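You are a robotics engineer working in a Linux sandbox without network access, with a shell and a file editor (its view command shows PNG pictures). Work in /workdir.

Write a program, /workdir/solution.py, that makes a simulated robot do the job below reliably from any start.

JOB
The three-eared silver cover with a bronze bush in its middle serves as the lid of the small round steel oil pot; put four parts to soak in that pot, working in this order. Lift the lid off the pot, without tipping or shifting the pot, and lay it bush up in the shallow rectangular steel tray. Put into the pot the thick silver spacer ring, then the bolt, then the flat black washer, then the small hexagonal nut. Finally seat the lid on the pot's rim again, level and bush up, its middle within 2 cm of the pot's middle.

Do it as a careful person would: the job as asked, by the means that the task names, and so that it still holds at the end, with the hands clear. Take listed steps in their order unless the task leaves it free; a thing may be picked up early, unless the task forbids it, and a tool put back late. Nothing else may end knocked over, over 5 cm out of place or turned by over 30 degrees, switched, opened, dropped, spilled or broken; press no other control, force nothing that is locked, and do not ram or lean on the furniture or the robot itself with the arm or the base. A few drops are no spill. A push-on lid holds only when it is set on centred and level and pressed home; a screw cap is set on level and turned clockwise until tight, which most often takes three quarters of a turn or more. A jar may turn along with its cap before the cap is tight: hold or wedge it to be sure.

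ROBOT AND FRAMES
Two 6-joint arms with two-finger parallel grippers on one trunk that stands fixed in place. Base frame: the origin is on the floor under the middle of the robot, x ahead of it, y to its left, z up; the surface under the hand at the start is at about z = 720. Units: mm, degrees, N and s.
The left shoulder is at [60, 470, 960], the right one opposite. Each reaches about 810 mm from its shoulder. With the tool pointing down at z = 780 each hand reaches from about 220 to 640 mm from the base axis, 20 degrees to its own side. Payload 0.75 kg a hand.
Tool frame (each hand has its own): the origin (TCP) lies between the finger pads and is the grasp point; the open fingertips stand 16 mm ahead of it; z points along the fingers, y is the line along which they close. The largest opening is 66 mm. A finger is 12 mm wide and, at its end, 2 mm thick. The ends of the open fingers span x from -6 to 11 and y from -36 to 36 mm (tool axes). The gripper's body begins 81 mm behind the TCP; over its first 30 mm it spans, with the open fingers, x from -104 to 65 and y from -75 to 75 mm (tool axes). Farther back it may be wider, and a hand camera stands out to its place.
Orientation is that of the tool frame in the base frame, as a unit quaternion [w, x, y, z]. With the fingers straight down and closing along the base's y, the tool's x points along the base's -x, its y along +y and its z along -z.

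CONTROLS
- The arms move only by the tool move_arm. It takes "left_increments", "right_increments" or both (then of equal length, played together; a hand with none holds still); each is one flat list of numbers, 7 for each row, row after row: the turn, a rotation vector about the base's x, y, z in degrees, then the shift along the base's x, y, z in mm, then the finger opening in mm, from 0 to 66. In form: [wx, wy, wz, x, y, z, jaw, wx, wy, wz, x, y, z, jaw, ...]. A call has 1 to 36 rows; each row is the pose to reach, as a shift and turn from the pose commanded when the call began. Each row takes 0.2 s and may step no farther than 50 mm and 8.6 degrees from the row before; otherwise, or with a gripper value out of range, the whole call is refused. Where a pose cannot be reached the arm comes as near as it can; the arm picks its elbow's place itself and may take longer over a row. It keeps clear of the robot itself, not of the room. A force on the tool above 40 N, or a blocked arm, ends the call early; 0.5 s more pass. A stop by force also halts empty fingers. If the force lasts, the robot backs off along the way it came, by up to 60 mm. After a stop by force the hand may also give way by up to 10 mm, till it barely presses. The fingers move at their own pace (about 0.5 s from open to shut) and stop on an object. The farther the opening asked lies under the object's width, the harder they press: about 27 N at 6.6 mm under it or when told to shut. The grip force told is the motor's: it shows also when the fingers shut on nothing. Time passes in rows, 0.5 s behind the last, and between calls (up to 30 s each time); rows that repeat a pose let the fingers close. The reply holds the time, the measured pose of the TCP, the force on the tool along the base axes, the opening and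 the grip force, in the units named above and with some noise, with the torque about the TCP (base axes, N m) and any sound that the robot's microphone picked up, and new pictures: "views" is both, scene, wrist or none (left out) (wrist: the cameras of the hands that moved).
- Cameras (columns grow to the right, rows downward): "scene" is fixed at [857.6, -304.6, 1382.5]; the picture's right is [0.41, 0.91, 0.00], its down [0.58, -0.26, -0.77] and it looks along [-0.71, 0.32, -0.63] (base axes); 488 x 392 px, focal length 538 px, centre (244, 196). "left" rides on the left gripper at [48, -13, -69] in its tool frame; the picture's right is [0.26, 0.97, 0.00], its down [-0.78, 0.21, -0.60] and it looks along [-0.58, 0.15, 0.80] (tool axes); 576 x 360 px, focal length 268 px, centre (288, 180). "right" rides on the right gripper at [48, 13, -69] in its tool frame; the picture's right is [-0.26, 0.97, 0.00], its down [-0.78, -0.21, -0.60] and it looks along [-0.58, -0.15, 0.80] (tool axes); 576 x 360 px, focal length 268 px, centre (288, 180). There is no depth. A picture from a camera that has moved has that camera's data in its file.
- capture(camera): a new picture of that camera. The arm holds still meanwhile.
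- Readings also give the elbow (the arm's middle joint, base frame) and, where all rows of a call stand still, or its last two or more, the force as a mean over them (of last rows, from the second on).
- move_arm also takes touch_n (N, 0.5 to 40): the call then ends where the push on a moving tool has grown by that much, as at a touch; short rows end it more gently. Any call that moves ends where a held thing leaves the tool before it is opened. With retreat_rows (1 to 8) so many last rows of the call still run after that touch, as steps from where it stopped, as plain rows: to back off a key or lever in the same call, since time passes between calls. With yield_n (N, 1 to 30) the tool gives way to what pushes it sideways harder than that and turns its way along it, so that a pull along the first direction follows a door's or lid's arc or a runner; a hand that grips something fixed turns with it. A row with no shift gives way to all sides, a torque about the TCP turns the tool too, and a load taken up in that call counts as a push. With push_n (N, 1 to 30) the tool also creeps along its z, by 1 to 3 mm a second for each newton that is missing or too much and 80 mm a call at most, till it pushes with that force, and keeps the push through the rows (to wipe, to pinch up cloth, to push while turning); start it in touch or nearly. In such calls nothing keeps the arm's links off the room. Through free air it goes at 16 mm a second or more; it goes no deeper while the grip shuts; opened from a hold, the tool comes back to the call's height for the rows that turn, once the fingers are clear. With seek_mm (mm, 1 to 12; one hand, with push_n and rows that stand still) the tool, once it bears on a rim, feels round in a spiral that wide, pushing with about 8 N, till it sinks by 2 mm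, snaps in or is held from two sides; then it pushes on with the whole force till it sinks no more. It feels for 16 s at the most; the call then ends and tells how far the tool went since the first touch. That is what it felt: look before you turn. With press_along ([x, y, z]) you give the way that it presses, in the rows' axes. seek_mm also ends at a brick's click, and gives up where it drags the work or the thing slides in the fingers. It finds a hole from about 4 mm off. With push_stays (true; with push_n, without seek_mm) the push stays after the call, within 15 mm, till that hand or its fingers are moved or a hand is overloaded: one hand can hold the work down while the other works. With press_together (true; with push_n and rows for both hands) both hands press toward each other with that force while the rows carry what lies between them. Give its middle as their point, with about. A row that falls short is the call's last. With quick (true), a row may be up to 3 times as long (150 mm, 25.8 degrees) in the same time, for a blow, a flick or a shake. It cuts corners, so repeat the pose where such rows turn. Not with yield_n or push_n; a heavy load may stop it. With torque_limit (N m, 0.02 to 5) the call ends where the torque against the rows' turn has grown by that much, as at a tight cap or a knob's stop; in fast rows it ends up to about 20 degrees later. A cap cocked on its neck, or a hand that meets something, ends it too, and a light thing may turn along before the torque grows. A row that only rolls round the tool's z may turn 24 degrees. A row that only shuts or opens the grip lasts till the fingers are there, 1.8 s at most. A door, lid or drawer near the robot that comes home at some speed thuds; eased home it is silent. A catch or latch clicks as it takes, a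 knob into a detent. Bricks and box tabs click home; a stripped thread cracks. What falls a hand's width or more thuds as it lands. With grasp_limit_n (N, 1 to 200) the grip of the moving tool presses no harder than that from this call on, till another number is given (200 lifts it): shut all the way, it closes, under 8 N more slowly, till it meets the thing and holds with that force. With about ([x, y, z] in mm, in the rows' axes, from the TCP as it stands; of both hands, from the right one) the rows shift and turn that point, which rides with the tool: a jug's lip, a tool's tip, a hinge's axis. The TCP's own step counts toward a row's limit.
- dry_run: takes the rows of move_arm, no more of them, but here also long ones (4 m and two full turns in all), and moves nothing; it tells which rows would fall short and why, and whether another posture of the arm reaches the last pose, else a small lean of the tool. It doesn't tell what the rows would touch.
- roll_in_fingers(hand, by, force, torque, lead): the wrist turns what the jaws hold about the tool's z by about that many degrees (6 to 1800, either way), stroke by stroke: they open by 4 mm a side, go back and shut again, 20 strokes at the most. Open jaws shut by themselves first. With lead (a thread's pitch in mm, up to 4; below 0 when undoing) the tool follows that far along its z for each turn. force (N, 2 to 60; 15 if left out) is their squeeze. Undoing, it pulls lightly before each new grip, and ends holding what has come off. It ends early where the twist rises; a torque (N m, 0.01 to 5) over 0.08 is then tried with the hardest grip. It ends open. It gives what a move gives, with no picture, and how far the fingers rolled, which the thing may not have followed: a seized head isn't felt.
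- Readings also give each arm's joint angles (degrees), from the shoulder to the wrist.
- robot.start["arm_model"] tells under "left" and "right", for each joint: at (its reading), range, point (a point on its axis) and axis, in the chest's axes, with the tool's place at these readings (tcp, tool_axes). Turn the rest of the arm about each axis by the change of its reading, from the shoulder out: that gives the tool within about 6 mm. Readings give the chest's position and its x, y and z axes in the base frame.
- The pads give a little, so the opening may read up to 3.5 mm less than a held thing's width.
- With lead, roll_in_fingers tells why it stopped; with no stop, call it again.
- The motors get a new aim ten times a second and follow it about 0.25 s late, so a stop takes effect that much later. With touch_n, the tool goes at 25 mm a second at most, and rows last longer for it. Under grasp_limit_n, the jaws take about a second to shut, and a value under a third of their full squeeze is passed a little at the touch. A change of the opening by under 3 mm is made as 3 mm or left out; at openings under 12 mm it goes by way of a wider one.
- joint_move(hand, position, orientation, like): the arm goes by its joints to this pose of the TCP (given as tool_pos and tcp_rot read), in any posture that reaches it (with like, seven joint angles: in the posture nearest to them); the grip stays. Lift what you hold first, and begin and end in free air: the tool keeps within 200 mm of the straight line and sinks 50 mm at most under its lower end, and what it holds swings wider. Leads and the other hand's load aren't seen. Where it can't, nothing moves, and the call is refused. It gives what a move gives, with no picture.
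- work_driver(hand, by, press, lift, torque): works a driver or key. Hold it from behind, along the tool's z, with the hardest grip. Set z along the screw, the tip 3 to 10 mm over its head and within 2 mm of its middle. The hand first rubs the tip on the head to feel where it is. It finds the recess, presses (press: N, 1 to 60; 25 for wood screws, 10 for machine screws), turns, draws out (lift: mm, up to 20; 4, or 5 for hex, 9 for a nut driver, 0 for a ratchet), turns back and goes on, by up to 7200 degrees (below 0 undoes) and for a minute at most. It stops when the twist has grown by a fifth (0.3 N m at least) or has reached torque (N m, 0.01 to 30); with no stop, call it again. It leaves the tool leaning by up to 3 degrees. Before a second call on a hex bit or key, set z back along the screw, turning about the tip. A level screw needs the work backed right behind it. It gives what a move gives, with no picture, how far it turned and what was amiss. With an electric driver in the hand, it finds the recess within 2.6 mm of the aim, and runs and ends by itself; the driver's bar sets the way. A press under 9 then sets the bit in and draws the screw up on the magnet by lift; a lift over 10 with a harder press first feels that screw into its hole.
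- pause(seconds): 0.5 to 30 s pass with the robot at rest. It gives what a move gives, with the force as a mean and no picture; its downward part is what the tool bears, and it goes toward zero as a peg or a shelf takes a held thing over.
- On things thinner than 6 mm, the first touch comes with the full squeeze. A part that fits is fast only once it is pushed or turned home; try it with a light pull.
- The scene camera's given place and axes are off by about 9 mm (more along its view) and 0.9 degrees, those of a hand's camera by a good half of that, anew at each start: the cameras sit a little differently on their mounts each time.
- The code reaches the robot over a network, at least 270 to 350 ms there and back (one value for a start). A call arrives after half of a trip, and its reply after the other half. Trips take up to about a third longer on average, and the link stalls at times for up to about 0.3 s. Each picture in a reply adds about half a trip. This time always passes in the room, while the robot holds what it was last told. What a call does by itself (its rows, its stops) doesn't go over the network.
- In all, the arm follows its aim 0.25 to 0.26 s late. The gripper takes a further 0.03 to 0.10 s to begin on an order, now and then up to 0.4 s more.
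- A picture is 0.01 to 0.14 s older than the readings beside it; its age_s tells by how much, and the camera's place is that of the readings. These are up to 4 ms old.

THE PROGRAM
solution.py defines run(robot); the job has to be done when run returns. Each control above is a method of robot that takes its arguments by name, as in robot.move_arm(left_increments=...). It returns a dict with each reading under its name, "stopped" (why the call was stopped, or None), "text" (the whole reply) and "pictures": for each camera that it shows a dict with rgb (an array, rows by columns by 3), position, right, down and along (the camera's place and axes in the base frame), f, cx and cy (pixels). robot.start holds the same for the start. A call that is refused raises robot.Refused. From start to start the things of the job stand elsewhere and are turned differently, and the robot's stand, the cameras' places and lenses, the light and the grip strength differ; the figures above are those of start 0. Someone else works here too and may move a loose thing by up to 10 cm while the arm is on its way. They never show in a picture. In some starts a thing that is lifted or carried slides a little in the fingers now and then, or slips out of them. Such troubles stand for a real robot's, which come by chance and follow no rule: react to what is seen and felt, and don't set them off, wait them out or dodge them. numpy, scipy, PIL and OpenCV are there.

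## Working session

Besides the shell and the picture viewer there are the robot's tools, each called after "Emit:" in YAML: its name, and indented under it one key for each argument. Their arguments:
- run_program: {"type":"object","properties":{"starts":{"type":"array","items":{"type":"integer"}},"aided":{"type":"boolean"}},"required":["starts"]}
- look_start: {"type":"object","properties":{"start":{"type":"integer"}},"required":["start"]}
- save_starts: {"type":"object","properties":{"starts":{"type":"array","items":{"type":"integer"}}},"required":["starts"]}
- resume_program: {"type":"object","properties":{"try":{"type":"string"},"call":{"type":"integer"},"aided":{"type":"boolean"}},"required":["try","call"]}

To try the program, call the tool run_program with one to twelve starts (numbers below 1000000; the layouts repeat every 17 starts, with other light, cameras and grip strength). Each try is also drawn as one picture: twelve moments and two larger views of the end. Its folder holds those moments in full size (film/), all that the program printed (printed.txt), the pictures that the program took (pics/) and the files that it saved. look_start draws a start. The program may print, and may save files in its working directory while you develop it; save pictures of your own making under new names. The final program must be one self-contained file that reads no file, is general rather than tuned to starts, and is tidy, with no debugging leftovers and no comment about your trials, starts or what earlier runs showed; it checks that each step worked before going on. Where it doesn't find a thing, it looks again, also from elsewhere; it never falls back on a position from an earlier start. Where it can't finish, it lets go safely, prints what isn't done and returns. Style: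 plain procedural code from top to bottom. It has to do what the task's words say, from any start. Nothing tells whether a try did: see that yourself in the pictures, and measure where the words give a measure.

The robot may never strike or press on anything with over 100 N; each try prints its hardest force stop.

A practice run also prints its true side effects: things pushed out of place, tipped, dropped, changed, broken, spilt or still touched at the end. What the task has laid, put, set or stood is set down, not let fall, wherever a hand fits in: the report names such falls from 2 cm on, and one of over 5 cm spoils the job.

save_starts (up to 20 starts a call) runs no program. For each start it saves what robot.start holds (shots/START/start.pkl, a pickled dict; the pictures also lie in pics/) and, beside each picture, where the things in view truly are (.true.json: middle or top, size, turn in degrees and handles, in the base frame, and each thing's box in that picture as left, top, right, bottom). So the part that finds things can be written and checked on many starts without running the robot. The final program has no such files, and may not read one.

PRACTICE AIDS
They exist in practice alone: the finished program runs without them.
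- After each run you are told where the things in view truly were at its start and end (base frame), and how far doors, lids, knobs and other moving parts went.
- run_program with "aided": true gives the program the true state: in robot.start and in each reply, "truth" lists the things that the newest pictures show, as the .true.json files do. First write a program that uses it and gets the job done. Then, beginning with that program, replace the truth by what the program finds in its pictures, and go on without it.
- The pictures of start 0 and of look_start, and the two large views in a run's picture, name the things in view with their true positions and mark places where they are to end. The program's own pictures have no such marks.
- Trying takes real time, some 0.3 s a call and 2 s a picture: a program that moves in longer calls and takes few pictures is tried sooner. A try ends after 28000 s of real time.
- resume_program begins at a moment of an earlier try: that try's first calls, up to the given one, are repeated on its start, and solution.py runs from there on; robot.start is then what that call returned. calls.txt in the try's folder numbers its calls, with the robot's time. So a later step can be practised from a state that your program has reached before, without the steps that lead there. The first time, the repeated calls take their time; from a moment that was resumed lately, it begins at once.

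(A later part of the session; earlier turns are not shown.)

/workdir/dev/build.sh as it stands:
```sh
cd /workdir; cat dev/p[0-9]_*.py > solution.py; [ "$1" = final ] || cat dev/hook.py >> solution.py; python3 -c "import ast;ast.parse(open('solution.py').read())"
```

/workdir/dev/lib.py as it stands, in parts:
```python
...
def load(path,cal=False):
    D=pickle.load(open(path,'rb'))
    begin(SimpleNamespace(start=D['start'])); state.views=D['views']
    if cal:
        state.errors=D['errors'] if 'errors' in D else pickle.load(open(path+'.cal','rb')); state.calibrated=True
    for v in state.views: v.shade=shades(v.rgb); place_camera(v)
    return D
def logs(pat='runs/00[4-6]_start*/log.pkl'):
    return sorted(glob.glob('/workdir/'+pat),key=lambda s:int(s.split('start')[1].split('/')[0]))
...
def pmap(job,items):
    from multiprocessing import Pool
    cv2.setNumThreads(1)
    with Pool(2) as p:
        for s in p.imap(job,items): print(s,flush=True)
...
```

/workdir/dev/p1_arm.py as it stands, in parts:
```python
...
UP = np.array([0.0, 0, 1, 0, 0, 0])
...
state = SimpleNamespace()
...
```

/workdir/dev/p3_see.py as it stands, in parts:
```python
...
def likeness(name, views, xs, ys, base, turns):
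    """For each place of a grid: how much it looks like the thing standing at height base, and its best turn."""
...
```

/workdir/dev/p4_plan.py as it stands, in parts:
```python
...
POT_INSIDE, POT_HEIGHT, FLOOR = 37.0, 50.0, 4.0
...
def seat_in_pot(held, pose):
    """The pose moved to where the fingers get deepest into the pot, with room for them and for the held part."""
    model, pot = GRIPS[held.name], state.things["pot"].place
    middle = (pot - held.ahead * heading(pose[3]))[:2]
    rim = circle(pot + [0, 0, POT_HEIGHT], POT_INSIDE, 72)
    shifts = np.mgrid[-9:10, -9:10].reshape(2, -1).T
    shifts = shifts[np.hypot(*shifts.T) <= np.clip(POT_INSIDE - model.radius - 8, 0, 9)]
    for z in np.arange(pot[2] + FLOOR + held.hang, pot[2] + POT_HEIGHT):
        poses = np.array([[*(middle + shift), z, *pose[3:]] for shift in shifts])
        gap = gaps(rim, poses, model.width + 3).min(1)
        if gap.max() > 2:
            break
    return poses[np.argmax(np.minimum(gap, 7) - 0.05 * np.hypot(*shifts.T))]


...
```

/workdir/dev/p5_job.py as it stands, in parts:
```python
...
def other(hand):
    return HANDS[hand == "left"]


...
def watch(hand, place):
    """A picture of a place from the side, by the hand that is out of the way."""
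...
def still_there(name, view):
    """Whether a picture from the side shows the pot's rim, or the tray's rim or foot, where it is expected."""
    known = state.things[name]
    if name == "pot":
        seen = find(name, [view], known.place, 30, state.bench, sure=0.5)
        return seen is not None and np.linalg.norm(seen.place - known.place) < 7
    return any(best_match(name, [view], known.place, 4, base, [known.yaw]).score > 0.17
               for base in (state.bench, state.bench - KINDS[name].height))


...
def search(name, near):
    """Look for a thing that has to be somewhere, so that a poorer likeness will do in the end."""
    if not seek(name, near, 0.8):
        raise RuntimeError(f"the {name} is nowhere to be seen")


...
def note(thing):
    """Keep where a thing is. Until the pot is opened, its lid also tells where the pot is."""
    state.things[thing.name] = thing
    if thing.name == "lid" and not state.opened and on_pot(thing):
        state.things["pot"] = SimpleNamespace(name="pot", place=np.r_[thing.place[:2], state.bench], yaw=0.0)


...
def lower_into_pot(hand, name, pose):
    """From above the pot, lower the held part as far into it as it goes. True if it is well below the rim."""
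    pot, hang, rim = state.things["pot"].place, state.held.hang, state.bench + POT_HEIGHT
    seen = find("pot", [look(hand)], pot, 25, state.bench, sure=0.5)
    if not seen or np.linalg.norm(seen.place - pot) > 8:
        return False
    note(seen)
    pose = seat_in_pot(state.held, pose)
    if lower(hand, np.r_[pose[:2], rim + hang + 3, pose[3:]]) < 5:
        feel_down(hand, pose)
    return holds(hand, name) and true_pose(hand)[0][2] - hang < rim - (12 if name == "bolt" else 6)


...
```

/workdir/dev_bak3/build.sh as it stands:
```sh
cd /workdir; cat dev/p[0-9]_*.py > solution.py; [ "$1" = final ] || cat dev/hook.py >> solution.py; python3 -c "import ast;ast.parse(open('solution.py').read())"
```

```bash
cd /workdir && python3 dev/audit.py 028; echo; grep -n "find pot" runs/028_start165/trace.txt | cut -c1-170; echo; awk '/take right bolt/,/soak bolt/' runs/028_start166/trace.txt | cut -c1-170 | head -50; echo; awk '/take right spacer/{f=1} f&&n++<22' runs/028_start987654/trace.txt | cut -c1-190
```

```text
152   lid off 2 dz 0 tilt 0 | s r7 z732 fall 22 | b r2 z748 fall 6 | w r24 z751 fall 5 | n r28 z732 fall 28 | slips 0 t 526.6 
165   lid off 1 dz 0 tilt 0 | s r4 z732 fall 16 | b r4 z747 fall 2 | w r25 z734 fall 17 | n r9 z748 fall 5 | slips 0 t 556.3 
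166   lid off 5 dz 0 tilt 0 | s r5 z732 fall 24 | b r6 z746 fall 15 | w r16 z741 fall 15 | n r11 z747 fall 3 | slips 0 t 531.9 
987654 lid off 1 dz 0 tilt 0 | s r1 z732 fall 16 | b r5 z747 fall 1 | w r8 z747 fall 4 | n r9 z750 fall 7 | slips 1 t 624.3 
      234 497.1    MOVED bearing end cover [418.0, 117.0, 734.0] yaw -82.0 tilt 0 from [417.0, 117.0, 744.0], hand 81 away
      234 497.1 STOP stopped in row 5 (left hand): the held thing left the tool; the commanded pose is now the measured one

56: 81 211.4 find pot [2] [402.6 -51.1 718.3] 12 718.3 -> pot[402.5 -49.4 718.3] y0 s0.71 
75: 96 239.6 find pot [1] [402.5 -49.4 718.3] 25 718.3 -> pot[402.3 -50.1 718.3] y0 s0.22 
104:113 268.9 find pot [2] [402.3 -50.1 718.3] 12 718.3 -> pot[403.3 -49.2 718.3] y0 s0.70 
109:117 276.4 find pot [2] [403.3 -49.2 718.3] 12 718.3 -> pot[403.2 -49.2 718.3] y0 s0.70 
129:133 311.1 find pot [1] [403.2 -49.2 718.3] 25 718.3 -> pot[402.4 -49.9 718.3] y0 s0.30 
158:151 343.4 find pot [2] [402.4 -49.9 718.3] 12 718.3 -> pot[403.1 -49.  718.3] y0 s0.70 
163:155 350.9 find pot [2] [403.1 -49.  718.3] 12 718.3 -> pot[403.3 -49.3 718.3] y0 s0.69 
183:171 380.4 find pot [1] [403.3 -49.3 718.3] 25 718.3 -> pot[403.5 -49.4 718.3] y0 s0.35 
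207:186 406.9 find pot [2] [403.5 -49.4 718.3] 12 718.3 -> pot[403.5 -48.9 718.3] y0 s0.69 
212:190 414.4 find pot [2] [403.5 -48.9 718.3] 12 718.3 -> pot[403.4 -49.  718.3] y0 s0.70 
231:206 446.5 find pot [1] [403.4 -49.  718.3] 25 718.3 -> pot[403.5 -49.8 718.3] y0 s0.34 
257:222 474.1 find pot [2] [403.5 -49.8 718.3] 12 718.3 -> pot[403.6 -48.9 718.3] y0 s0.71 
278:240 518.3 find pot [1] [403.6 -48.9 718.3] 30 718.3 -> pot[405.4 -42.4 718.3] y0 s0.60 

125 292.0 take right bolt [ 348.1 -155.8  719.4   78.     9.     0. ] -> True 
126 292.0    truth bolt [525.0, 32.0, 821.0] yaw -141.0 tilt 27 
126 298.4 carry right bolt [536.5  30.5 739.4  40.   36.    0. ] -> True miss [-2.4 -0.8 -2.8] w 8.5 F [-19. -22.   2.]
127 298.4 look right lower_into_pot view 38
127 298.4 find pot [1] [536.5  30.5 717.9] 25 717.9 -> pot[536.4  30.4 717.9] y0 s0.41 
127 298.4 seat_in_pot view [536.5  30.5 739.4  40.   36.    0. ] -> [536.5  30.4 753.2  40.   36.    0. ] 
128 298.4    truth bolt [528.0, 35.0, 781.0] yaw -141.0 tilt 27 
128 301.7 lower right [536.5  30.4 775.2  40.   36.    0. ] -> -1.4 miss [ 0.2  1.9 -1.4] w 8.5 F [-7. -8.  5.]
129 301.7    truth bolt [528.0, 33.0, 779.0] yaw -141.0 tilt 27 
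129 303.1 lower right [536.5  30.4 770.4  40.   36.    0. ] -> 1.5 miss [0.8 0.6 1.5] w 8.5 F [18. 21. -8.]
130 303.1    truth bolt [527.0, 32.0, 771.0] yaw -141.0 tilt 27 
130 304.6 lower right [536.5  30.4 766.9  40.   36.    0. ] -> -2.1 miss [-0.9 -1.1 -2.1] w 8.5 F [-8. -8.  4.]
131 306.0 lower right [536.5  30.4 763.5  40.   36.    0. ] -> -0.4 miss [ 0.4  0.1 -0.4] w 8.5 F [-20. -22.   4.]
132 306.0    truth bolt [528.0, 33.0, 767.0] yaw -141.0 tilt 27 
132 307.4 lower right [536.5  30.4 760.1  40.   36.    0. ] -> 0.7 miss [-0.  -0.2  0.7] w 8.5 F [-16. -18.   4.]
133 307.4    truth bolt [528.0, 33.0, 763.0] yaw -141.0 tilt 27 
133 308.8 lower right [536.5  30.4 756.6  40.   36.    0. ] -> -0.2 miss [ 0.  -0.1 -0.2] w 8.5 F [-20. -21.   4.]
134 308.8    truth bolt [528.0, 33.0, 761.0] yaw -140.0 tilt 27 
134 310.3 lower right [536.5  30.4 753.2  40.   36.    0. ] -> 0.9 miss [0.7 0.5 0.9] w 8.5 F [-8. -8.  4.]
134 310.3 feel_down right [536.5  30.4 753.2  40.   36.    0. ] -> False miss [0.7 0.5 0.9] w 8.5 F [-8. -8.  4.]
134 310.3 lower_into_pot right bolt [536.5  30.5 739.4  40.   36.    0. ] -> True 
135 310.3    truth bolt [527.0, 32.0, 758.0] yaw -140.0 tilt 27 
136 311.4    truth bolt [525.0, 36.0, 746.0] yaw -125.0 tilt 23 
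136 313.0 set_jaw right 14 -> None miss [-1.1 -0.6 -1.7] w 13.7 F [16. 19. -5.]
137 315.8 rise right 50 -> None miss [-0.2 -2.  -2.4] w 13.5 F [ 5.  4. -8.]
140 327.7 look left look_round view 39
142 332.6 look left look_round view 40
142 332.6 find pot [2] [536.4  30.4 717.9] 12 717.9 -> pot[536.1  30.3 717.9] y0 s0.70 
142 332.6 gained [2] [2] -> True 
142 332.6 soak bolt -> None 

 93 227.3 take right spacer [ 337.5 -268.9  728.5   30.     0.     0. ] -> True 
 94 227.3    truth steel spacer [399.0, -52.0, 800.0] yaw -83.0 tilt 2 
 94 233.0 carry right spacer [400.5 -49.6 748.5  30.    0.    0. ] -> True miss [-0.4 -1.7 -2.5] w 38.1 F [-14. -18.  -0.]
 95 233.0 look right lower_into_pot view 31
 95 233.0 find pot [1] [400.5 -49.6 720.5] 25 720.5 -> pot[399.2 -50.2 720.5] y0 s0.37 
 95 233.0 seat_in_pot view [400.5 -49.6 748.5  30.    0.    0. ] -> [399.4 -50.  754.2  30.    0.    0. ] 
 96 233.0    truth steel spacer [397.0, -51.0, 775.0] yaw -83.0 tilt 2 
 96 235.9 lower right [399.4 -50.  782.2  30.    0.    0. ] -> -0.2 miss [-1.3 -0.  -0.2] w 38.1 F [2. 2. 4.]
 97 235.9    truth steel spacer [397.0, -51.0, 771.0] yaw -82.0 tilt 2 
 97 237.4 lower right [399.4 -50.  778.1  30.    0.    0. ] -> 0.0 miss [-1.2 -0.1  0. ] w 38.1 F [2. 3. 3.]
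 98 237.4    truth steel spacer [398.0, -50.0, 767.0] yaw -82.0 tilt 2 
 98 238.9 lower right [399.4 -50.  774.1  30.    0.    0. ] -> -0.2 miss [-0.8  0.4 -0.2] w 38.1 F [-12. -14.   3.]
 99 238.9    truth steel spacer [399.0, -50.0, 763.0] yaw -83.0 tilt 2 
 99 240.3 lower right [399.4 -50.  770.1  30.    0.    0. ] -> -0.5 miss [ 0.6  0.8 -0.5] w 38.1 F [ -9. -10.   2.]
100 240.3    truth steel spacer [398.0, -52.0, 757.0] yaw -83.0 tilt 2 
100 241.8 lower right [399.4 -50.  766.2  30.    0.    0. ] -> -2.7 miss [ 0.2 -1.2 -2.7] w 38.1 F [-8. -9.  2.]
101 241.8    truth steel spacer [398.0, -50.0, 757.0] yaw -83.0 tilt 2 
101 243.3 lower right [399.4 -50.  762.2  30.    0.    0. ] -> 1.1 miss [0.3 0.4 1.1] w 38.1 F [-10. -11.   3.]
102 243.3    truth steel spacer [398.0, -52.0, 752.0] yaw -82.0 tilt 2 
102 244.8 lower right [399.4 -50.  758.2  30.    0.    0. ] -> 0.1 miss [-0.5 -1.   0.1] w 38.1 F [ -8. -11.   3.]
103 244.8    truth steel spacer [398.0, -50.0, 748.0] yaw -83.0 tilt 2 
103 246.2 lower right [399.4 -50.  754.2  30.    0.    0. ] -> 0.7 miss [0.3 0.2 0.7] w 38.1 F [-13. -15.   3.]
```

```bash
cd /workdir && python3 - <<'EOF'
import re,glob,numpy as np
own=[];side=[];low=[]
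for f in sorted(glob.glob('runs/0[12]*_start*/trace.txt')):
    L=open(f).read().split('\n'); name=f.split('/')[1]
    for i,l in enumerate(L):
        m=re.search(r'find pot \[1\] \[(.*?)\] (25|30) \S+ -> (None|pot\[(.*?)\] y0 s(\S+))',l)
        if m:
            a=np.array(m[1].split(),float)
            d,s=(np.hypot(*(np.array(m[4].split(),float)-a)[:2]),float(m[5])) if m[4] else (-1,0)
            nxt=next((x for x in L[i:] if 'lower_into_pot' in x and 'look' not in x),'')
            (own if m[2]=='25' else side).append((s,d,name,nxt.split()[4] if m[2]=='25' and nxt else ''))
        m=re.search(r'lower_into_pot \w+ (\w+) .*-> (\w+)',l)
        if m and int(name[:3])>=17: low.append((m[1],m[2],name))
print(len(own),'own: lowest scores'); [print('  %.2f %.1f %s %s'%o) for o in sorted(own)[:14]]
print('largest dist',[('%.1f'%o[1],o[2],o[3]) for o in sorted(own,key=lambda o:-o[1])[:6]])
print(len(side),'side: lowest',[('%.2f'%o[0],o[2]) for o in sorted(side)[:5]]); print('largest',[('%.1f'%o[1],o[2]) for o in sorted(side,key=lambda o:-o[1])[:12]])
print(len(low),[x for x in low if x[1]=='False'])
EOF
```

```text
273 own: lowest scores
  0.00 -1.0 019_start53 spacer
  0.00 -1.0 019_start60 nut
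  0.00 -1.0 019_start64 nut
  0.00 -1.0 019_start64 spacer
  0.00 -1.0 019_start66 spacer
  0.00 -1.0 025_start133 spacer
  0.21 13.8 019_start60 spacer
  0.22 0.7 028_start165 spacer
  0.23 0.6 015_start23 spacer
  0.23 13.8 019_start66 nut
  0.24 0.1 025_start133 spacer
  0.24 0.4 017_start62 spacer
  0.24 0.5 015_start23 bolt
  0.25 0.4 021_start67 spacer
largest dist [('28.3', '018_start61', 'bolt'), ('25.2', '019_start57', 'spacer'), ('25.1', '019_start56', 'spacer'), ('24.6', '019_start56', 'nut'), ('13.9', '019_start53', 'nut'), ('13.8', '019_start60', 'spacer')]
97 side: lowest [('0.00', '019_start64'), ('0.21', '013_start30'), ('0.22', '019_start60'), ('0.28', '019_start53'), ('0.42', '016_start40')]
largest [('40.4', '019_start53'), ('32.4', '019_start60'), ('24.2', '019_start56'), ('14.4', '019_start66'), ('12.7', '019_start57'), ('7.9', '025_start131'), ('6.7', '028_start165'), ('5.2', '028_start166'), ('4.9', '017_start50'), ('4.2', '020_start76'), ('4.0', '015_start25'), ('3.9', '025_start132')]
225 [('bolt', 'False', '018_start61'), ('spacer', 'False', '019_start53'), ('nut', 'False', '019_start53'), ('spacer', 'False', '019_start56'), ('nut', 'False', '019_start56'), ('spacer', 'False', '019_start57'), ('nut', 'False', '019_start57'), ('spacer', 'False', '019_start60'), ('nut', 'False', '019_start60'), ('spacer', 'False', '019_start64'), ('nut', 'False', '019_start64'), ('spacer', 'False', '019_start66'), ('nut', 'False', '019_start66'), ('spacer', 'False', '025_start133')]
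```

```bash
cd /workdir && grep -n -B3 -A8 "find pot \[1\].*25" runs/018_start61/trace.txt | sed -n '14,30p' | cut -c1-150; cat > dev/t50.py <<'EOF'
exec(open('/workdir/dev/lib.py').read())
def job(p):
    try: D=load(p,True)
    except Exception as e: return ''
    state.bench=D['bench']; out=[]
    for v in state.views:
        if v.tag!='lower_into_pot' or 'assembly oil pot' not in v.truth: continue
        P=np.array(v.truth['assembly oil pot']['centre'],float)
        t=np.arange(-40.,41); 
        sc,_=likeness('pot',[v],P[0]+t,P[1]+t,state.bench,[0])
        near=np.hypot(t[:,None],t)<14
        i,j=np.unravel_index((sc*near).argmax(),sc.shape)
        far=np.hypot(t[:,None]-t[i],t-t[j])>10
        out.append('%s w%.0f %.2f %.2f'%(p.split('/')[-2],v.width,sc[i,j],(sc*far).max()))
    return '\n'.join(out)
pmap(job,logs('runs/02[0158]_start*/log.pkl')+logs('runs/01[578]_start*/log.pkl'))
EOF
timeout 560 python3 dev/t50.py > /tmp/t50.txt 2>&1; grep -c w /tmp/t50.txt; grep w /tmp/t50.txt | sort -k3 -n | head -12; echo; grep w /tmp/t50.txt | sort -k4 -n -r | head -8; python3 -c "
import numpy as np
R=np.array([[float(l.split()[1][1:]),*map(float,l.split()[2:])] for l in open('/tmp/t50.txt') if ' w' in l])
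print(np.percentile(R[:,1],[0,5,50,95]),np.percentile(R[:,2],[5,50,95,100]),np.percentile(R[:,1]/R[:,2],[0,5,50]))"
```

```text
116-125 294.8    truth bolt [491.0, 47.0, 787.0] yaw 48.0 tilt 48 
117-125 296.1 carry right bolt [483.3  52.6 739.1  50.   27.    0. ] -> True miss [ 0.4 -1.4 -2.5] w 8.1 F [-16. -21.   3.]
118-126 296.1 look right lower_into_pot view 38
119:126 296.1 find pot [1] [483.3  52.6 717.6] 25 717.6 -> pot[496.5  77.6 717.6] y0 s0.25 
120-126 296.1 lower_into_pot right bolt [483.3  52.6 739.1  50.   27.    0. ] -> False 
121-127 296.1    truth bolt [491.0, 47.0, 801.0] yaw 48.0 tilt 48 
122-127 298.6 rise right 15 -> None miss [-0.3  0.3 -0.7] w 8.1 F [ 0. -0. -9.]
123-128 298.6    truth bolt [412.0, -280.0, 793.0] yaw 12.0 tilt 28 
124-128 305.1 carry right bolt [ 407.1 -277.8  721.5   13.4    6.     0.1] -> True miss [0.9 1.5 2.5] w 8.1 F [12.  8. -8.]
125-129 305.1    truth bolt [412.0, -281.0, 732.0] yaw 12.0 tilt 7 
126-129 309.0 lower right [ 407.1 -277.8  728.5   13.4    6.     0.1] -> 2.8 miss [1.2 0.1 2.8] w 8.4 F [-3. -2.  9.]
127-130 310.5 lower right [ 407.1 -277.8  727.5   13.4    6.     0.1] -> 3.4 miss [1.3 0.1 3.4] w 8.4 F [-11.  -8.   8.]
--
167-170 401.5    truth bolt [502.0, 72.0, 797.0] yaw 48.0 tilt 30 
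168-170 403.0 carry right bolt [496.8  79.8 739.1  50.   39.    0. ] -> True miss [ 0.1 -1.5 -2.4] w 8.4 F [-17. -23.   3.]
169-171 403.0 look right lower_into_pot view 51
170:171 403.0 find pot [1] [496.8  79.8 717.6] 25 717.6 -> pot[498.8  79.8 717.6] y0 s0.48 
210
025_start133 w38 0.19 0.25
028_start165 w41 0.22 0.27
025_start133 w38 0.23 0.21
015_start23 w38 0.24 0.13
015_start23 w8 0.24 0.13
017_start62 w41 0.24 0.12
017_start49 w41 0.26 0.16
021_start67 w41 0.26 0.14
025_start132 w41 0.26 0.20
028_start152 w41 0.26 0.17
015_start22 w41 0.27 0.16
021_start98 w38 0.27 0.14

021_start99 w40 0.30 0.30
017_start49 w15 0.48 0.28
028_start165 w41 0.22 0.27
025_start133 w38 0.19 0.25
020_start83 w16 0.52 0.25
025_start134 w16 0.45 0.24
021_start72 w24 0.48 0.24
021_start91 w9 0.54 0.23
[0.19 0.27 0.41 0.49] [0.13 0.16 0.22 0.3 ] [0.76       1.653125   2.45833333]
```

```bash
cd /workdir && cat > solution.py <<'EOF'
def run(robot):
    print(robot.start["text"][:900])
EOF
awk '{printf "%s:%.1f%s ", $1, $2-p, substr($4,1,1); p=$2}' runs/027_start987654/calls.txt; echo; echo; awk '{printf "%s:%.1f%s ", $1, $2-p, substr($4,1,1); p=$2}' runs/026_start158/calls.txt | cut -c1-1000
```

```text
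1:4.5m 2:3.8m 3:1.4m 4:0.4c 5:5.3m 6:0.4c 7:2.6m 8:0.4c 9:2.6m 10:0.4c 11:4.3m 12:0.3c 13:5.3m 14:0.4c 15:3.2m 16:0.4c 17:3.2m 18:0.4c 19:4.7m 20:0.3c 21:5.1m 22:0.3c 23:3.9m 24:3.1m 25:1.5m 26:0.3c 27:5.3m 28:0.4c 29:2.6m 30:0.4c 31:2.7m 32:0.3c 33:4.5m 34:0.4c 35:5.3m 36:0.4c 37:3.4m 38:0.3c 39:3.3m 40:0.4c 41:4.7m 42:0.3c 43:5.1m 44:0.3c 45:30.6d 46:0.3d 47:5.1m 48:2.3m 49:0.4c 50:2.6m 51:0.4c 52:2.3m 53:1.5m 54:1.5m 55:1.0m 56:1.7m 57:1.9m 58:4.3m 59:4.4m 60:0.4c 61:5.0m 62:0.4c 63:4.1m 64:1.5m 65:1.7m 66:1.1m 67:1.8m 68:2.9m 69:4.1m 70:0.4c 71:3.5m 72:0.3c 73:3.7m 74:0.4c 75:4.5m 76:4.7m 77:0.3c 78:3.5m 79:0.4c 80:1.5d 81:0.3d 82:4.4m 83:2.3m 84:0.3c 85:2.5m 86:0.3c 87:2.3m 88:1.5m 89:1.5m 90:1.1m 91:1.6m 92:2.0m 93:2.5m 94:2.1m 95:1.0m 96:2.0m 97:2.8m 98:4.4m 99:0.3c 100:3.5m 101:0.4c 102:3.7m 103:0.3c 104:3.5m 105:0.4c 106:4.9m 107:0.4c 108:1.6d 109:0.4d 110:4.8m 111:2.3m 112:0.4c 113:1.5m 114:1.4m 115:2.9m 116:3.1m 117:0.3c 118:4.3m 119:0.4c 120:6.5m 121:0.4c 122:1.9d 123:0.4d 124:5.6m 125:2.4m 126:0.4c 127:2.5m 128:0.3c 129:2.3m 130:1.5m 131:1.5m 132:1.1m 133:1.6m 134:1.9m 135:6.5m 136:0.4c 137:2.5m 138:1.5m 139:1.5m 140:1.4m 141:1.5m 142:1.5m 143:1.5m 144:1.5m 145:1.2m 146:1.9m 147:2.9m 148:3.9m 149:0.3c 150:3.5m 151:0.3c 152:3.5m 153:0.4c 154:3.5m 155:0.4c 156:6.1d 157:0.3d 158:5.5m 159:2.3m 160:0.3c 161:2.8m 162:0.4c 163:2.2m 164:1.5m 165:1.5m 166:1.4m 167:1.1m 168:1.7m 169:1.8m 170:6.9m 171:1.1m 172:0.3c 173:3.1m 174:1.4m 175:1.6m 176:1.7m 177:1.4m 178:1.5m 179:1.5m 180:1.4m 181:1.5m 182:1.7m 183:1.7m 184:1.2m 185:1.6m 186:2.9m 187:4.0m 188:0.4c 189:3.4m 190:0.4c 191:3.5m 192:0.4c 193:3.5m 194:0.3c 195:1.7d 196:0.4d 197:5.1m 198:2.3m 199:0.3c 200:2.5m 201:0.3c 202:2.4m 203:1.4m 204:1.5m 205:1.8m 206:1.1m 207:1.7m 208:1.9m 209:6.0m 210:0.4c 211:2.4m 212:1.5m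 213:1.5m 214:1.5m 215:1.4m 216:1.6m 217:1.5m 218:1.7m 219:1.7m 220:1.1m 221:1.6m 222:2.9m 223:3.9m 224:0.4c 225:3.4m 226:0.4c 227:3.5m 228:0.4c 229:3.4m 230:0.4c 231:7.1d 232:0.4d 233:5.7m 234:2.3m 235:0.3c 236:2.5m 237:0.4c 238:2.3m 239:1.5m 240:1.4m 241:1.7m 242:1.3m 243:1.7m 244:1.9m 245:3.7m 246:0.4c 247:2.3m 248:1.5m 249:1.5m 250:1.5m 251:1.5m 252:1.4m 253:1.5m 254:1.7m 255:1.1m 256:1.6m 257:2.9m 258:4.1m 259:0.4c 260:3.5m 261:0.3c 262:5.7m 263:0.4d 264:0.3d 265:5.3m 266:2.3m 267:0.3c 268:2.5m 269:0.4c 270:2.3m 271:1.5m 272:1.5m 273:1.0m 274:1.7m 275:1.9m 276:5.1m 277:4.3m 278:0.4c 279:4.8m 280:0.4c 281:2.9m 282:1.5m 283:1.6m 284:1.7m 285:1.3m 286:1.6m 287:2.9m 288:6.2m 289:4.7m 290:0.3c 291:4.9m 292:0.4c 293:7.1m 294:0.3c 295:6.6m 

1:4.5m 2:3.3m 3:1.6m 4:0.3c 5:5.3m 6:0.4c 7:2.7m 8:0.3c 9:2.7m 10:0.3c 11:4.5m 12:0.4c 13:5.2m 14:0.4c 15:3.2m 16:0.4c 17:3.3m 18:0.3c 19:4.7m 20:0.3c 21:5.1m 22:0.4c 23:3.9m 24:3.0m 25:1.5m 26:0.4c 27:5.2m 28:0.4c 29:2.7m 30:0.4c 31:2.6m 32:0.4c 33:4.3m 34:0.4c 35:5.2m 36:0.4c 37:3.3m 38:0.3c 39:3.3m 40:0.4c 41:4.6m 42:0.4c 43:5.0m 44:0.4c 45:30.5d 46:0.4d 47:4.9m 48:2.5m 49:0.4c 50:2.6m 51:0.4c 52:2.3m 53:1.5m 54:1.5m 55:1.0m 56:1.7m 57:1.9m 58:4.2m 59:4.5m 60:0.3c 61:5.1m 62:0.3c 63:4.1m 64:1.5m 65:1.6m 66:1.7m 67:1.1m 68:1.6m 69:2.9m 70:4.1m 71:0.3c 72:3.5m 73:0.4c 74:3.6m 75:0.4c 76:4.4m 77:4.7m 78:0.4c 79:3.5m 80:0.3c 81:1.2d 82:0.4d 83:4.3m 84:2.2m 85:0.4c 86:2.5m 87:0.4c 88:2.2m 89:1.5m 90:1.0m 91:1.7m 92:1.9m 93:5.6m 94:0.4c 95:2.5m 96:1.5m 97:1.5m 98:1.5m 99:1.4m 100:1.6m 101:1.5m 102:1.5m 103:1.5m 104:1.0m 105:2.1m 106:2.9m 107:3.9m 108:0.4c 109:3.4m 110:0.4c 111:3.5m 112:0.4c 113:3.5m 114:0.3c 115:6.4d 116:0.4d 117:5.5m 118:2.3m 119:0.3c 120:2.8m 121:0.3c 122:2.3m 123:1.5m 
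```

Emit:
resume_program:
  try: "runs/027_start987654"
  call: 93

```text
start 987654: the program ran to its end; ended at 228 s after 0 calls; force stops 0; side effects: none; picture: runs/029_start987654/film.png
truly, at the start (base frame, mm): bearing end cover middle [400.0, -50.0, 780.0], turned -90.0 degrees; steel drip tray top [413.0, 115.0, 723.0], turned 90.0 degrees; steel spacer middle [337.0, -269.0, 728.0], turned -81.0 degrees; assembly oil pot middle [400.0, -50.0, 745.0], turned -90.0 degrees; bolt middle [269.0, -332.0, 729.0], turned 179.0 degrees; black steel washer middle [256.0, -268.0, 721.0], turned -46.0 degrees; nut middle [309.0, -67.0, 724.0], turned -131.0 degrees; bronze bush middle [400.0, -50.0, 791.0], slid to 0.0 (shut 0.0, open 11.0); steel drip tray middle [413.0, 115.0, 732.0], turned 90.0 degrees; black clamp lever middle [580.0, -71.0, 794.0], turned to 0.0 degrees (shut 0.0, open 90.0); red air valve middle [596.0, 70.0, 794.0], turned to 90.0 degrees (shut 0.0, open 90.0); gauge power key middle [628.0, -430.0, 855.0], slid to -0.0 (shut 0.0, open 2.0); gauge lifting lever middle [645.0, -474.0, 858.0], turned to -0.0 degrees (shut 0.0, open 60.0); gauge plunger middle [640.0, -430.0, 801.0], slid to -0.0 (shut 0.0, open 37.0); bearing outer ring middle [605.0, 268.0, 732.0], turned -90.0 degrees
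truly, at the end (base frame, mm): bearing end cover middle [415.0, 115.0, 734.0], turned -83.0 degrees; steel drip tray top [413.0, 115.0, 723.0], turned 90.0 degrees; steel spacer middle [318.0, -269.0, 728.0], turned -80.0 degrees; assembly oil pot middle [400.0, -50.0, 745.0], turned -89.0 degrees; bolt middle [269.0, -332.0, 729.0], turned 179.0 degrees; black steel washer middle [256.0, -268.0, 721.0], turned -46.0 degrees; nut middle [309.0, -67.0, 724.0], turned -131.0 degrees; black clamp lever middle [580.0, -71.0, 794.0], turned to 0.0 degrees (shut 0.0, open 90.0); gauge plunger middle [640.0, -430.0, 801.0], slid to -0.0 (shut 0.0, open 37.0); bronze bush middle [415.0, 115.0, 745.0], slid to 0.0 (shut 0.0, open 11.0); steel drip tray middle [413.0, 115.0, 732.0], turned 90.0 degrees; blue parts tray middle [560.0, 390.0, 729.0], turned -90.0 degrees; bearing outer ring middle [605.0, 268.0, 732.0], turned -90.0 degrees; bearing outer ring middle [605.0, 428.0, 732.0], turned -90.0 degrees; bearing outer ring middle [605.0, 508.0, 732.0], turned -90.0 degrees; red air valve middle [596.0, 70.0, 794.0], turned to 90.0 degrees (shut 0.0, open 90.0)
truly, parts that move: bronze bush slides from 0 (shut) to 11 (open) mm: 0 at the start, 0 to 0 on the way, 0 at the end; black clamp lever turns from 0 (shut) to 90 (open) degrees: 0 at the start, 0 to 0 on the way, 0 at the end; red air valve turns from 0 (shut) to 90 (open) degrees: 90 at the start, 90 to 90 on the way, 90 at the end; gauge power key slides from 0 (shut) to 2 (open) mm: -0 at the start, -0 to -0 on the way, -0 at the end; gauge lifting lever turns from 0 (shut) to 60 (open) degrees: -0 at the start, -0 to -0 on the way, -0 at the end; gauge plunger slides from 0 (shut) to 37 (open) mm: -0 at the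 start, -0 to -0 on the way, -0 at the end
time_s: 227.7
left_tool_pos: [327.5, 333.8, 992.5]
left_tcp_rot: [0.02, 0.054, 0.998, 0.017]
left_force: [6.9, -2.6, 4.8]
left_ft_torque: [0.06, 0.32, 0.03]
left_gripper_width: 66.0
left_gripper_force: 0.0
left_joint angles: [28.9, -10.2, 0.0, 114.5, -2.9, 74.7, 23.4]
left_elbow: [64.9, 466.9, 1266.0]
right_tool_pos: [339.8, -266.2, 817.8]
right_tcp_rot: [0.002, -0.264, 0.965, 0.006]
right_force: [0.2, -1.1, 0.1]
right_ft_torque: [-0.15, 0.1, 0.05]
right_gripper_width: 0.0
right_gripper_force: 25.8
right_joint angles: [35.8, 15.3, 0.0, 120.8, 0.8, 43.5, 4.5]
right_elbow: [170.9, -390.0, 1233.8]
right joints allow a turn about the tool's z of: [170.0, -180.0]
chest position: [-0.1, -0.0, 960.0]
chest axes: [[1.0, 0.0, 0.0], [0.0, 1.0, 0.0], [0.0, 0.0, 1.0]]
stopped in row 6 (right hand): the held thing left the tool; the commanded pose is now the measured one
```

Emit:
resume_program:
  try: "runs/027_start987654"
  call: 113

```text
start 987654: the program ran to its end; ended at 269 s after 0 calls; force stops 0; side effects: none; picture: runs/030_start987654/film.png
truly, at the start (base frame, mm): bearing end cover middle [400.0, -50.0, 780.0], turned -90.0 degrees; steel drip tray top [413.0, 115.0, 723.0], turned 90.0 degrees; steel spacer middle [337.0, -269.0, 728.0], turned -81.0 degrees; assembly oil pot middle [400.0, -50.0, 745.0], turned -90.0 degrees; bolt middle [269.0, -332.0, 729.0], turned 179.0 degrees; black steel washer middle [256.0, -268.0, 721.0], turned -46.0 degrees; nut middle [309.0, -67.0, 724.0], turned -131.0 degrees; bronze bush middle [400.0, -50.0, 791.0], slid to 0.0 (shut 0.0, open 11.0); steel drip tray middle [413.0, 115.0, 732.0], turned 90.0 degrees; black clamp lever middle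 [580.0, -71.0, 794.0], turned to 0.0 degrees (shut 0.0, open 90.0); red air valve middle [596.0, 70.0, 794.0], turned to 90.0 degrees (shut 0.0, open 90.0); gauge power key middle [628.0, -430.0, 855.0], slid to -0.0 (shut 0.0, open 2.0); gauge lifting lever middle [645.0, -474.0, 858.0], turned to -0.0 degrees (shut 0.0, open 60.0); gauge plunger middle [640.0, -430.0, 801.0], slid to -0.0 (shut 0.0, open 37.0); bearing outer ring middle [605.0, 268.0, 732.0], turned -90.0 degrees
truly, at the end (base frame, mm): bearing end cover middle [415.0, 115.0, 734.0], turned -83.0 degrees; steel drip tray top [413.0, 115.0, 723.0], turned 90.0 degrees; steel spacer middle [362.0, -340.0, 728.0], turned -83.0 degrees; assembly oil pot middle [400.0, -50.0, 745.0], turned -89.0 degrees; bolt middle [269.0, -332.0, 729.0], turned 179.0 degrees; black steel washer middle [256.0, -268.0, 721.0], turned -46.0 degrees; nut middle [309.0, -67.0, 724.0], turned -131.0 degrees; taper roller bearing middle [510.0, 350.0, 735.0], turned -30.0 degrees; taper roller bearing middle [510.0, 270.0, 735.0], turned 0.0 degrees; black clamp lever middle [580.0, -71.0, 794.0], turned to 0.0 degrees (shut 0.0, open 90.0); taper roller bearing middle [510.0, 430.0, 735.0], turned -60.0 degrees; bronze bush middle [415.0, 115.0, 745.0], slid to 0.0 (shut 0.0, open 11.0); steel drip tray middle [413.0, 115.0, 732.0], turned 90.0 degrees; blue parts tray middle [560.0, 390.0, 729.0], turned -90.0 degrees; taper roller bearing middle [510.0, 510.0, 735.0], turned -90.0 degrees; bearing outer ring middle [605.0, 348.0, 732.0], turned -90.0 degrees
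truly, parts that move: bronze bush slides from 0 (shut) to 11 (open) mm: 0 at the start, 0 to 0 on the way, 0 at the end; black clamp lever turns from 0 (shut) to 90 (open) degrees: 0 at the start, 0 to 0 on the way, 0 at the end; red air valve turns from 0 (shut) to 90 (open) degrees: 90 at the start, 90 to 90 on the way, 90 at the end; gauge power key slides from 0 (shut) to 2 (open) mm: -0 at the start, -0 to -0 on the way, -0 at the end; gauge lifting lever turns from 0 (shut) to 60 (open) degrees: -0 at the start, -0 to -0 on the way, -0 at the end; gauge plunger slides from 0 (shut) to 37 (open) mm: -0 at the start, -0 to -0 on the way, -0 at the end
time_s: 268.4
left_tool_pos: [327.0, 333.6, 992.7]
left_tcp_rot: [0.021, 0.054, 0.998, 0.018]
left_force: [1.4, -0.5, 0.5]
left_ft_torque: [-0.05, -0.02, 0.01]
left_gripper_width: 66.0
left_gripper_force: 0.0
left_joint angles: [29.0, -10.4, 0.0, 114.6, -3.0, 74.6, 23.5]
left_elbow: [63.9, 467.9, 1266.0]
right_tool_pos: [319.6, -268.4, 796.7]
right_tcp_rot: [0.0, -0.343, 0.939, 0.004]
right_force: [-1.4, -2.4, -4.4]
right_ft_torque: [0.02, -0.09, 0.03]
right_gripper_width: 66.0
right_gripper_force: 0.0
right_joint angles: [37.6, 16.3, 0.0, 125.2, 0.6, 38.5, -3.0]
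right_elbow: [171.9, -384.0, 1230.8]
right joints allow a turn about the tool's z of: [170.0, -170.0]
chest position: [-0.1, -0.0, 960.0]
chest axes: [[1.0, 0.0, 0.0], [0.0, 1.0, 0.0], [0.0, 0.0, 1.0]]
```

Emit:
resume_program:
  try: "runs/027_start987654"
  call: 205

```text
start 987654: the program ran to its end; ended at 449 s after 0 calls; force stops 1, the hardest at 40 N; side effects: none; picture: runs/031_start987654/film.png
truly, at the start (base frame, mm): bearing end cover middle [400.0, -50.0, 780.0], turned -90.0 degrees; steel drip tray top [413.0, 115.0, 723.0], turned 90.0 degrees; steel spacer middle [337.0, -269.0, 728.0], turned -81.0 degrees; assembly oil pot middle [400.0, -50.0, 745.0], turned -90.0 degrees; bolt middle [269.0, -332.0, 729.0], turned 179.0 degrees; black steel washer middle [256.0, -268.0, 721.0], turned -46.0 degrees; nut middle [309.0, -67.0, 724.0], turned -131.0 degrees; bronze bush middle [400.0, -50.0, 791.0], slid to 0.0 (shut 0.0, open 11.0); steel drip tray middle [413.0, 115.0, 732.0], turned 90.0 degrees; black clamp lever middle [580.0, -71.0, 794.0], turned to 0.0 degrees (shut 0.0, open 90.0); red air valve middle [596.0, 70.0, 794.0], turned to 90.0 degrees (shut 0.0, open 90.0); gauge power key middle [628.0, -430.0, 855.0], slid to -0.0 (shut 0.0, open 2.0); gauge lifting lever middle [645.0, -474.0, 858.0], turned to -0.0 degrees (shut 0.0, open 60.0); gauge plunger middle [640.0, -430.0, 801.0], slid to -0.0 (shut 0.0, open 37.0); bearing outer ring middle [605.0, 268.0, 732.0], turned -90.0 degrees
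truly, at the end (base frame, mm): bearing end cover middle [415.0, 115.0, 734.0], turned -83.0 degrees; steel drip tray top [413.0, 115.0, 723.0], turned 90.0 degrees; assembly oil pot middle [400.0, -49.0, 745.0], turned -89.0 degrees; bolt middle [402.0, -48.0, 747.0], turned -150.0 degrees; black steel washer middle [256.0, -268.0, 721.0], turned -46.0 degrees; nut middle [309.0, -67.0, 724.0], turned -131.0 degrees; bolts drawer middle [386.0, -370.0, 597.0], slid to 0.0 (shut 0.0, open 360.0); taper roller bearing middle [510.0, 350.0, 735.0], turned -30.0 degrees; taper roller bearing middle [510.0, 270.0, 735.0], turned 0.0 degrees; taper roller bearing middle [510.0, 430.0, 735.0], turned -60.0 degrees; bronze bush middle [415.0, 115.0, 745.0], slid to 0.0 (shut 0.0, open 11.0); steel drip tray middle [413.0, 115.0, 732.0], turned 90.0 degrees; blue parts tray middle [560.0, 390.0, 729.0], turned -90.0 degrees; taper roller bearing middle [510.0, 510.0, 735.0], turned -90.0 degrees; black clamp lever middle [580.0, -71.0, 794.0], turned to 0.0 degrees (shut 0.0, open 90.0); bearing outer ring middle [605.0, 348.0, 732.0], turned -90.0 degrees
truly, parts that move: bronze bush slides from 0 (shut) to 11 (open) mm: 0 at the start, 0 to 0 on the way, 0 at the end; black clamp lever turns from 0 (shut) to 90 (open) degrees: 0 at the start, 0 to 0 on the way, 0 at the end; red air valve turns from 0 (shut) to 90 (open) degrees: 90 at the start, 90 to 90 on the way, 90 at the end; gauge power key slides from 0 (shut) to 2 (open) mm: -0 at the start, -0 to -0 on the way, -0 at the end; gauge lifting lever turns from 0 (shut) to 60 (open) degrees: -0 at the start, -0 to -0 on the way, -0 at the end; gauge plunger slides from 0 (shut) to 37 (open) mm: -0 at the start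, -0 to -0 on the way, -0 at the end; bolts drawer slides from 0 (shut) to 360 (open) mm: 0 at the start, 0 to 0 on the way, 0 at the end
time_s: 449.2
left_tool_pos: [327.4, 334.3, 992.8]
left_tcp_rot: [0.018, 0.054, 0.998, 0.018]
left_force: [0.6, -0.3, 0.6]
left_ft_torque: [-0.03, -0.04, 0.05]
left_gripper_width: 66.0
left_gripper_force: 0.0
left_joint angles: [28.8, -10.2, 0.0, 114.3, -2.8, 74.9, 23.3]
left_elbow: [64.9, 466.9, 1266.0]
right_tool_pos: [257.4, -267.4, 736.3]
right_tcp_rot: [-0.025, -0.099, 0.995, -0.003]
right_force: [2.7, 0.7, 3.8]
right_ft_torque: [0.32, -0.01, -0.05]
right_gripper_width: 39.4
right_gripper_force: 0.0
right_joint angles: [44.7, 23.4, 0.0, 133.5, 3.6, 25.7, 29.9]
right_elbow: [183.9, -348.0, 1211.8]
right joints allow a turn about the tool's z of: [140.0, -200.0]
chest position: [-0.2, -0.0, 960.0]
chest axes: [[1.0, 0.0, 0.0002], [0.0, 1.0, 0.0], [-0.0002, 0.0, 1.0]]
stops so far: 1, the hardest at 40 N
stopped in row 3 (right hand): the force on the tool passed its limit at 40 N (the
```

```bash
cd /workdir && rm -rf dev_bak4 && mkdir dev_bak4 && cp dev/p[0-9]_*.py dev_bak4/ && python3 - <<'EOF'
p='dev/p5_job.py'; s=open(p).read()
old='''    if not seen or np.linalg.norm(seen.place - pot) > 8:
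        return False
    note(seen)
'''
new='''    if seen and np.linalg.norm(seen.place - pot) < 8:
        note(seen)
    elif not still_there("pot", watch(other(hand), pot + POT_HEIGHT * UP[:3])):     # the part may hide the rim
        return False
'''
assert old in s; s=s.replace(old,new)
old='np.linalg.norm(seen.place - known.place) < 7'
assert old in s; s=s.replace(old,'np.linalg.norm(seen.place - known.place) < 10')
s=s.replace("pot + POT_HEIGHT * UP[:3]","pot + [0, 0, POT_HEIGHT]")
open(p,'w').write(s)
EOF
cat dev/stale.py; cat > dev/blind.py <<'EOF'

# ---- experiment: the carrying hand never confirms the pot
_find2 = find
def find(name, views, near, within, *a, **k):
    if name == "pot" and within == 25: return None
    return _find2(name, views, near, within, *a, **k)
EOF
bash dev/build.sh && cat dev/blind.py >> solution.py
```

```text
# ---- development only: pretend that things were moved, by spoiling what the program knows
_rng = np.random.default_rng()
_pick_up, _count = pick_up, {}
def _off():
    return heading(_rng.uniform(0, 360)) * _rng.choice([14, 25, 45, 70, 100])
def pick_up(name, goal):
    key = name + ('2' if 'nut' not in state.things else '')
    n = _count[key] = _count.get(key, 0) + 1
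    def spoil(*names):
        for _ in range(99):
            d = _off()
            if all(240 < state.things[k].place[0] + d[0] < max(470, state.things[k].place[0]) for k in names): break
        for k in names: state.things[k].place = state.things[k].place + d
        _log('SPOIL', names, d)
        return d
    if key == 'lid' and n == 1:
        spoil('lid', 'pot'); goal += spoil('tray')
    if key in ('spacer', 'nut') and n == 1: goal += spoil('pot')
    if key == 'lid2' and n == 1:
        spoil('lid'); goal += spoil('pot')
    return _pick_up(name, goal)
```

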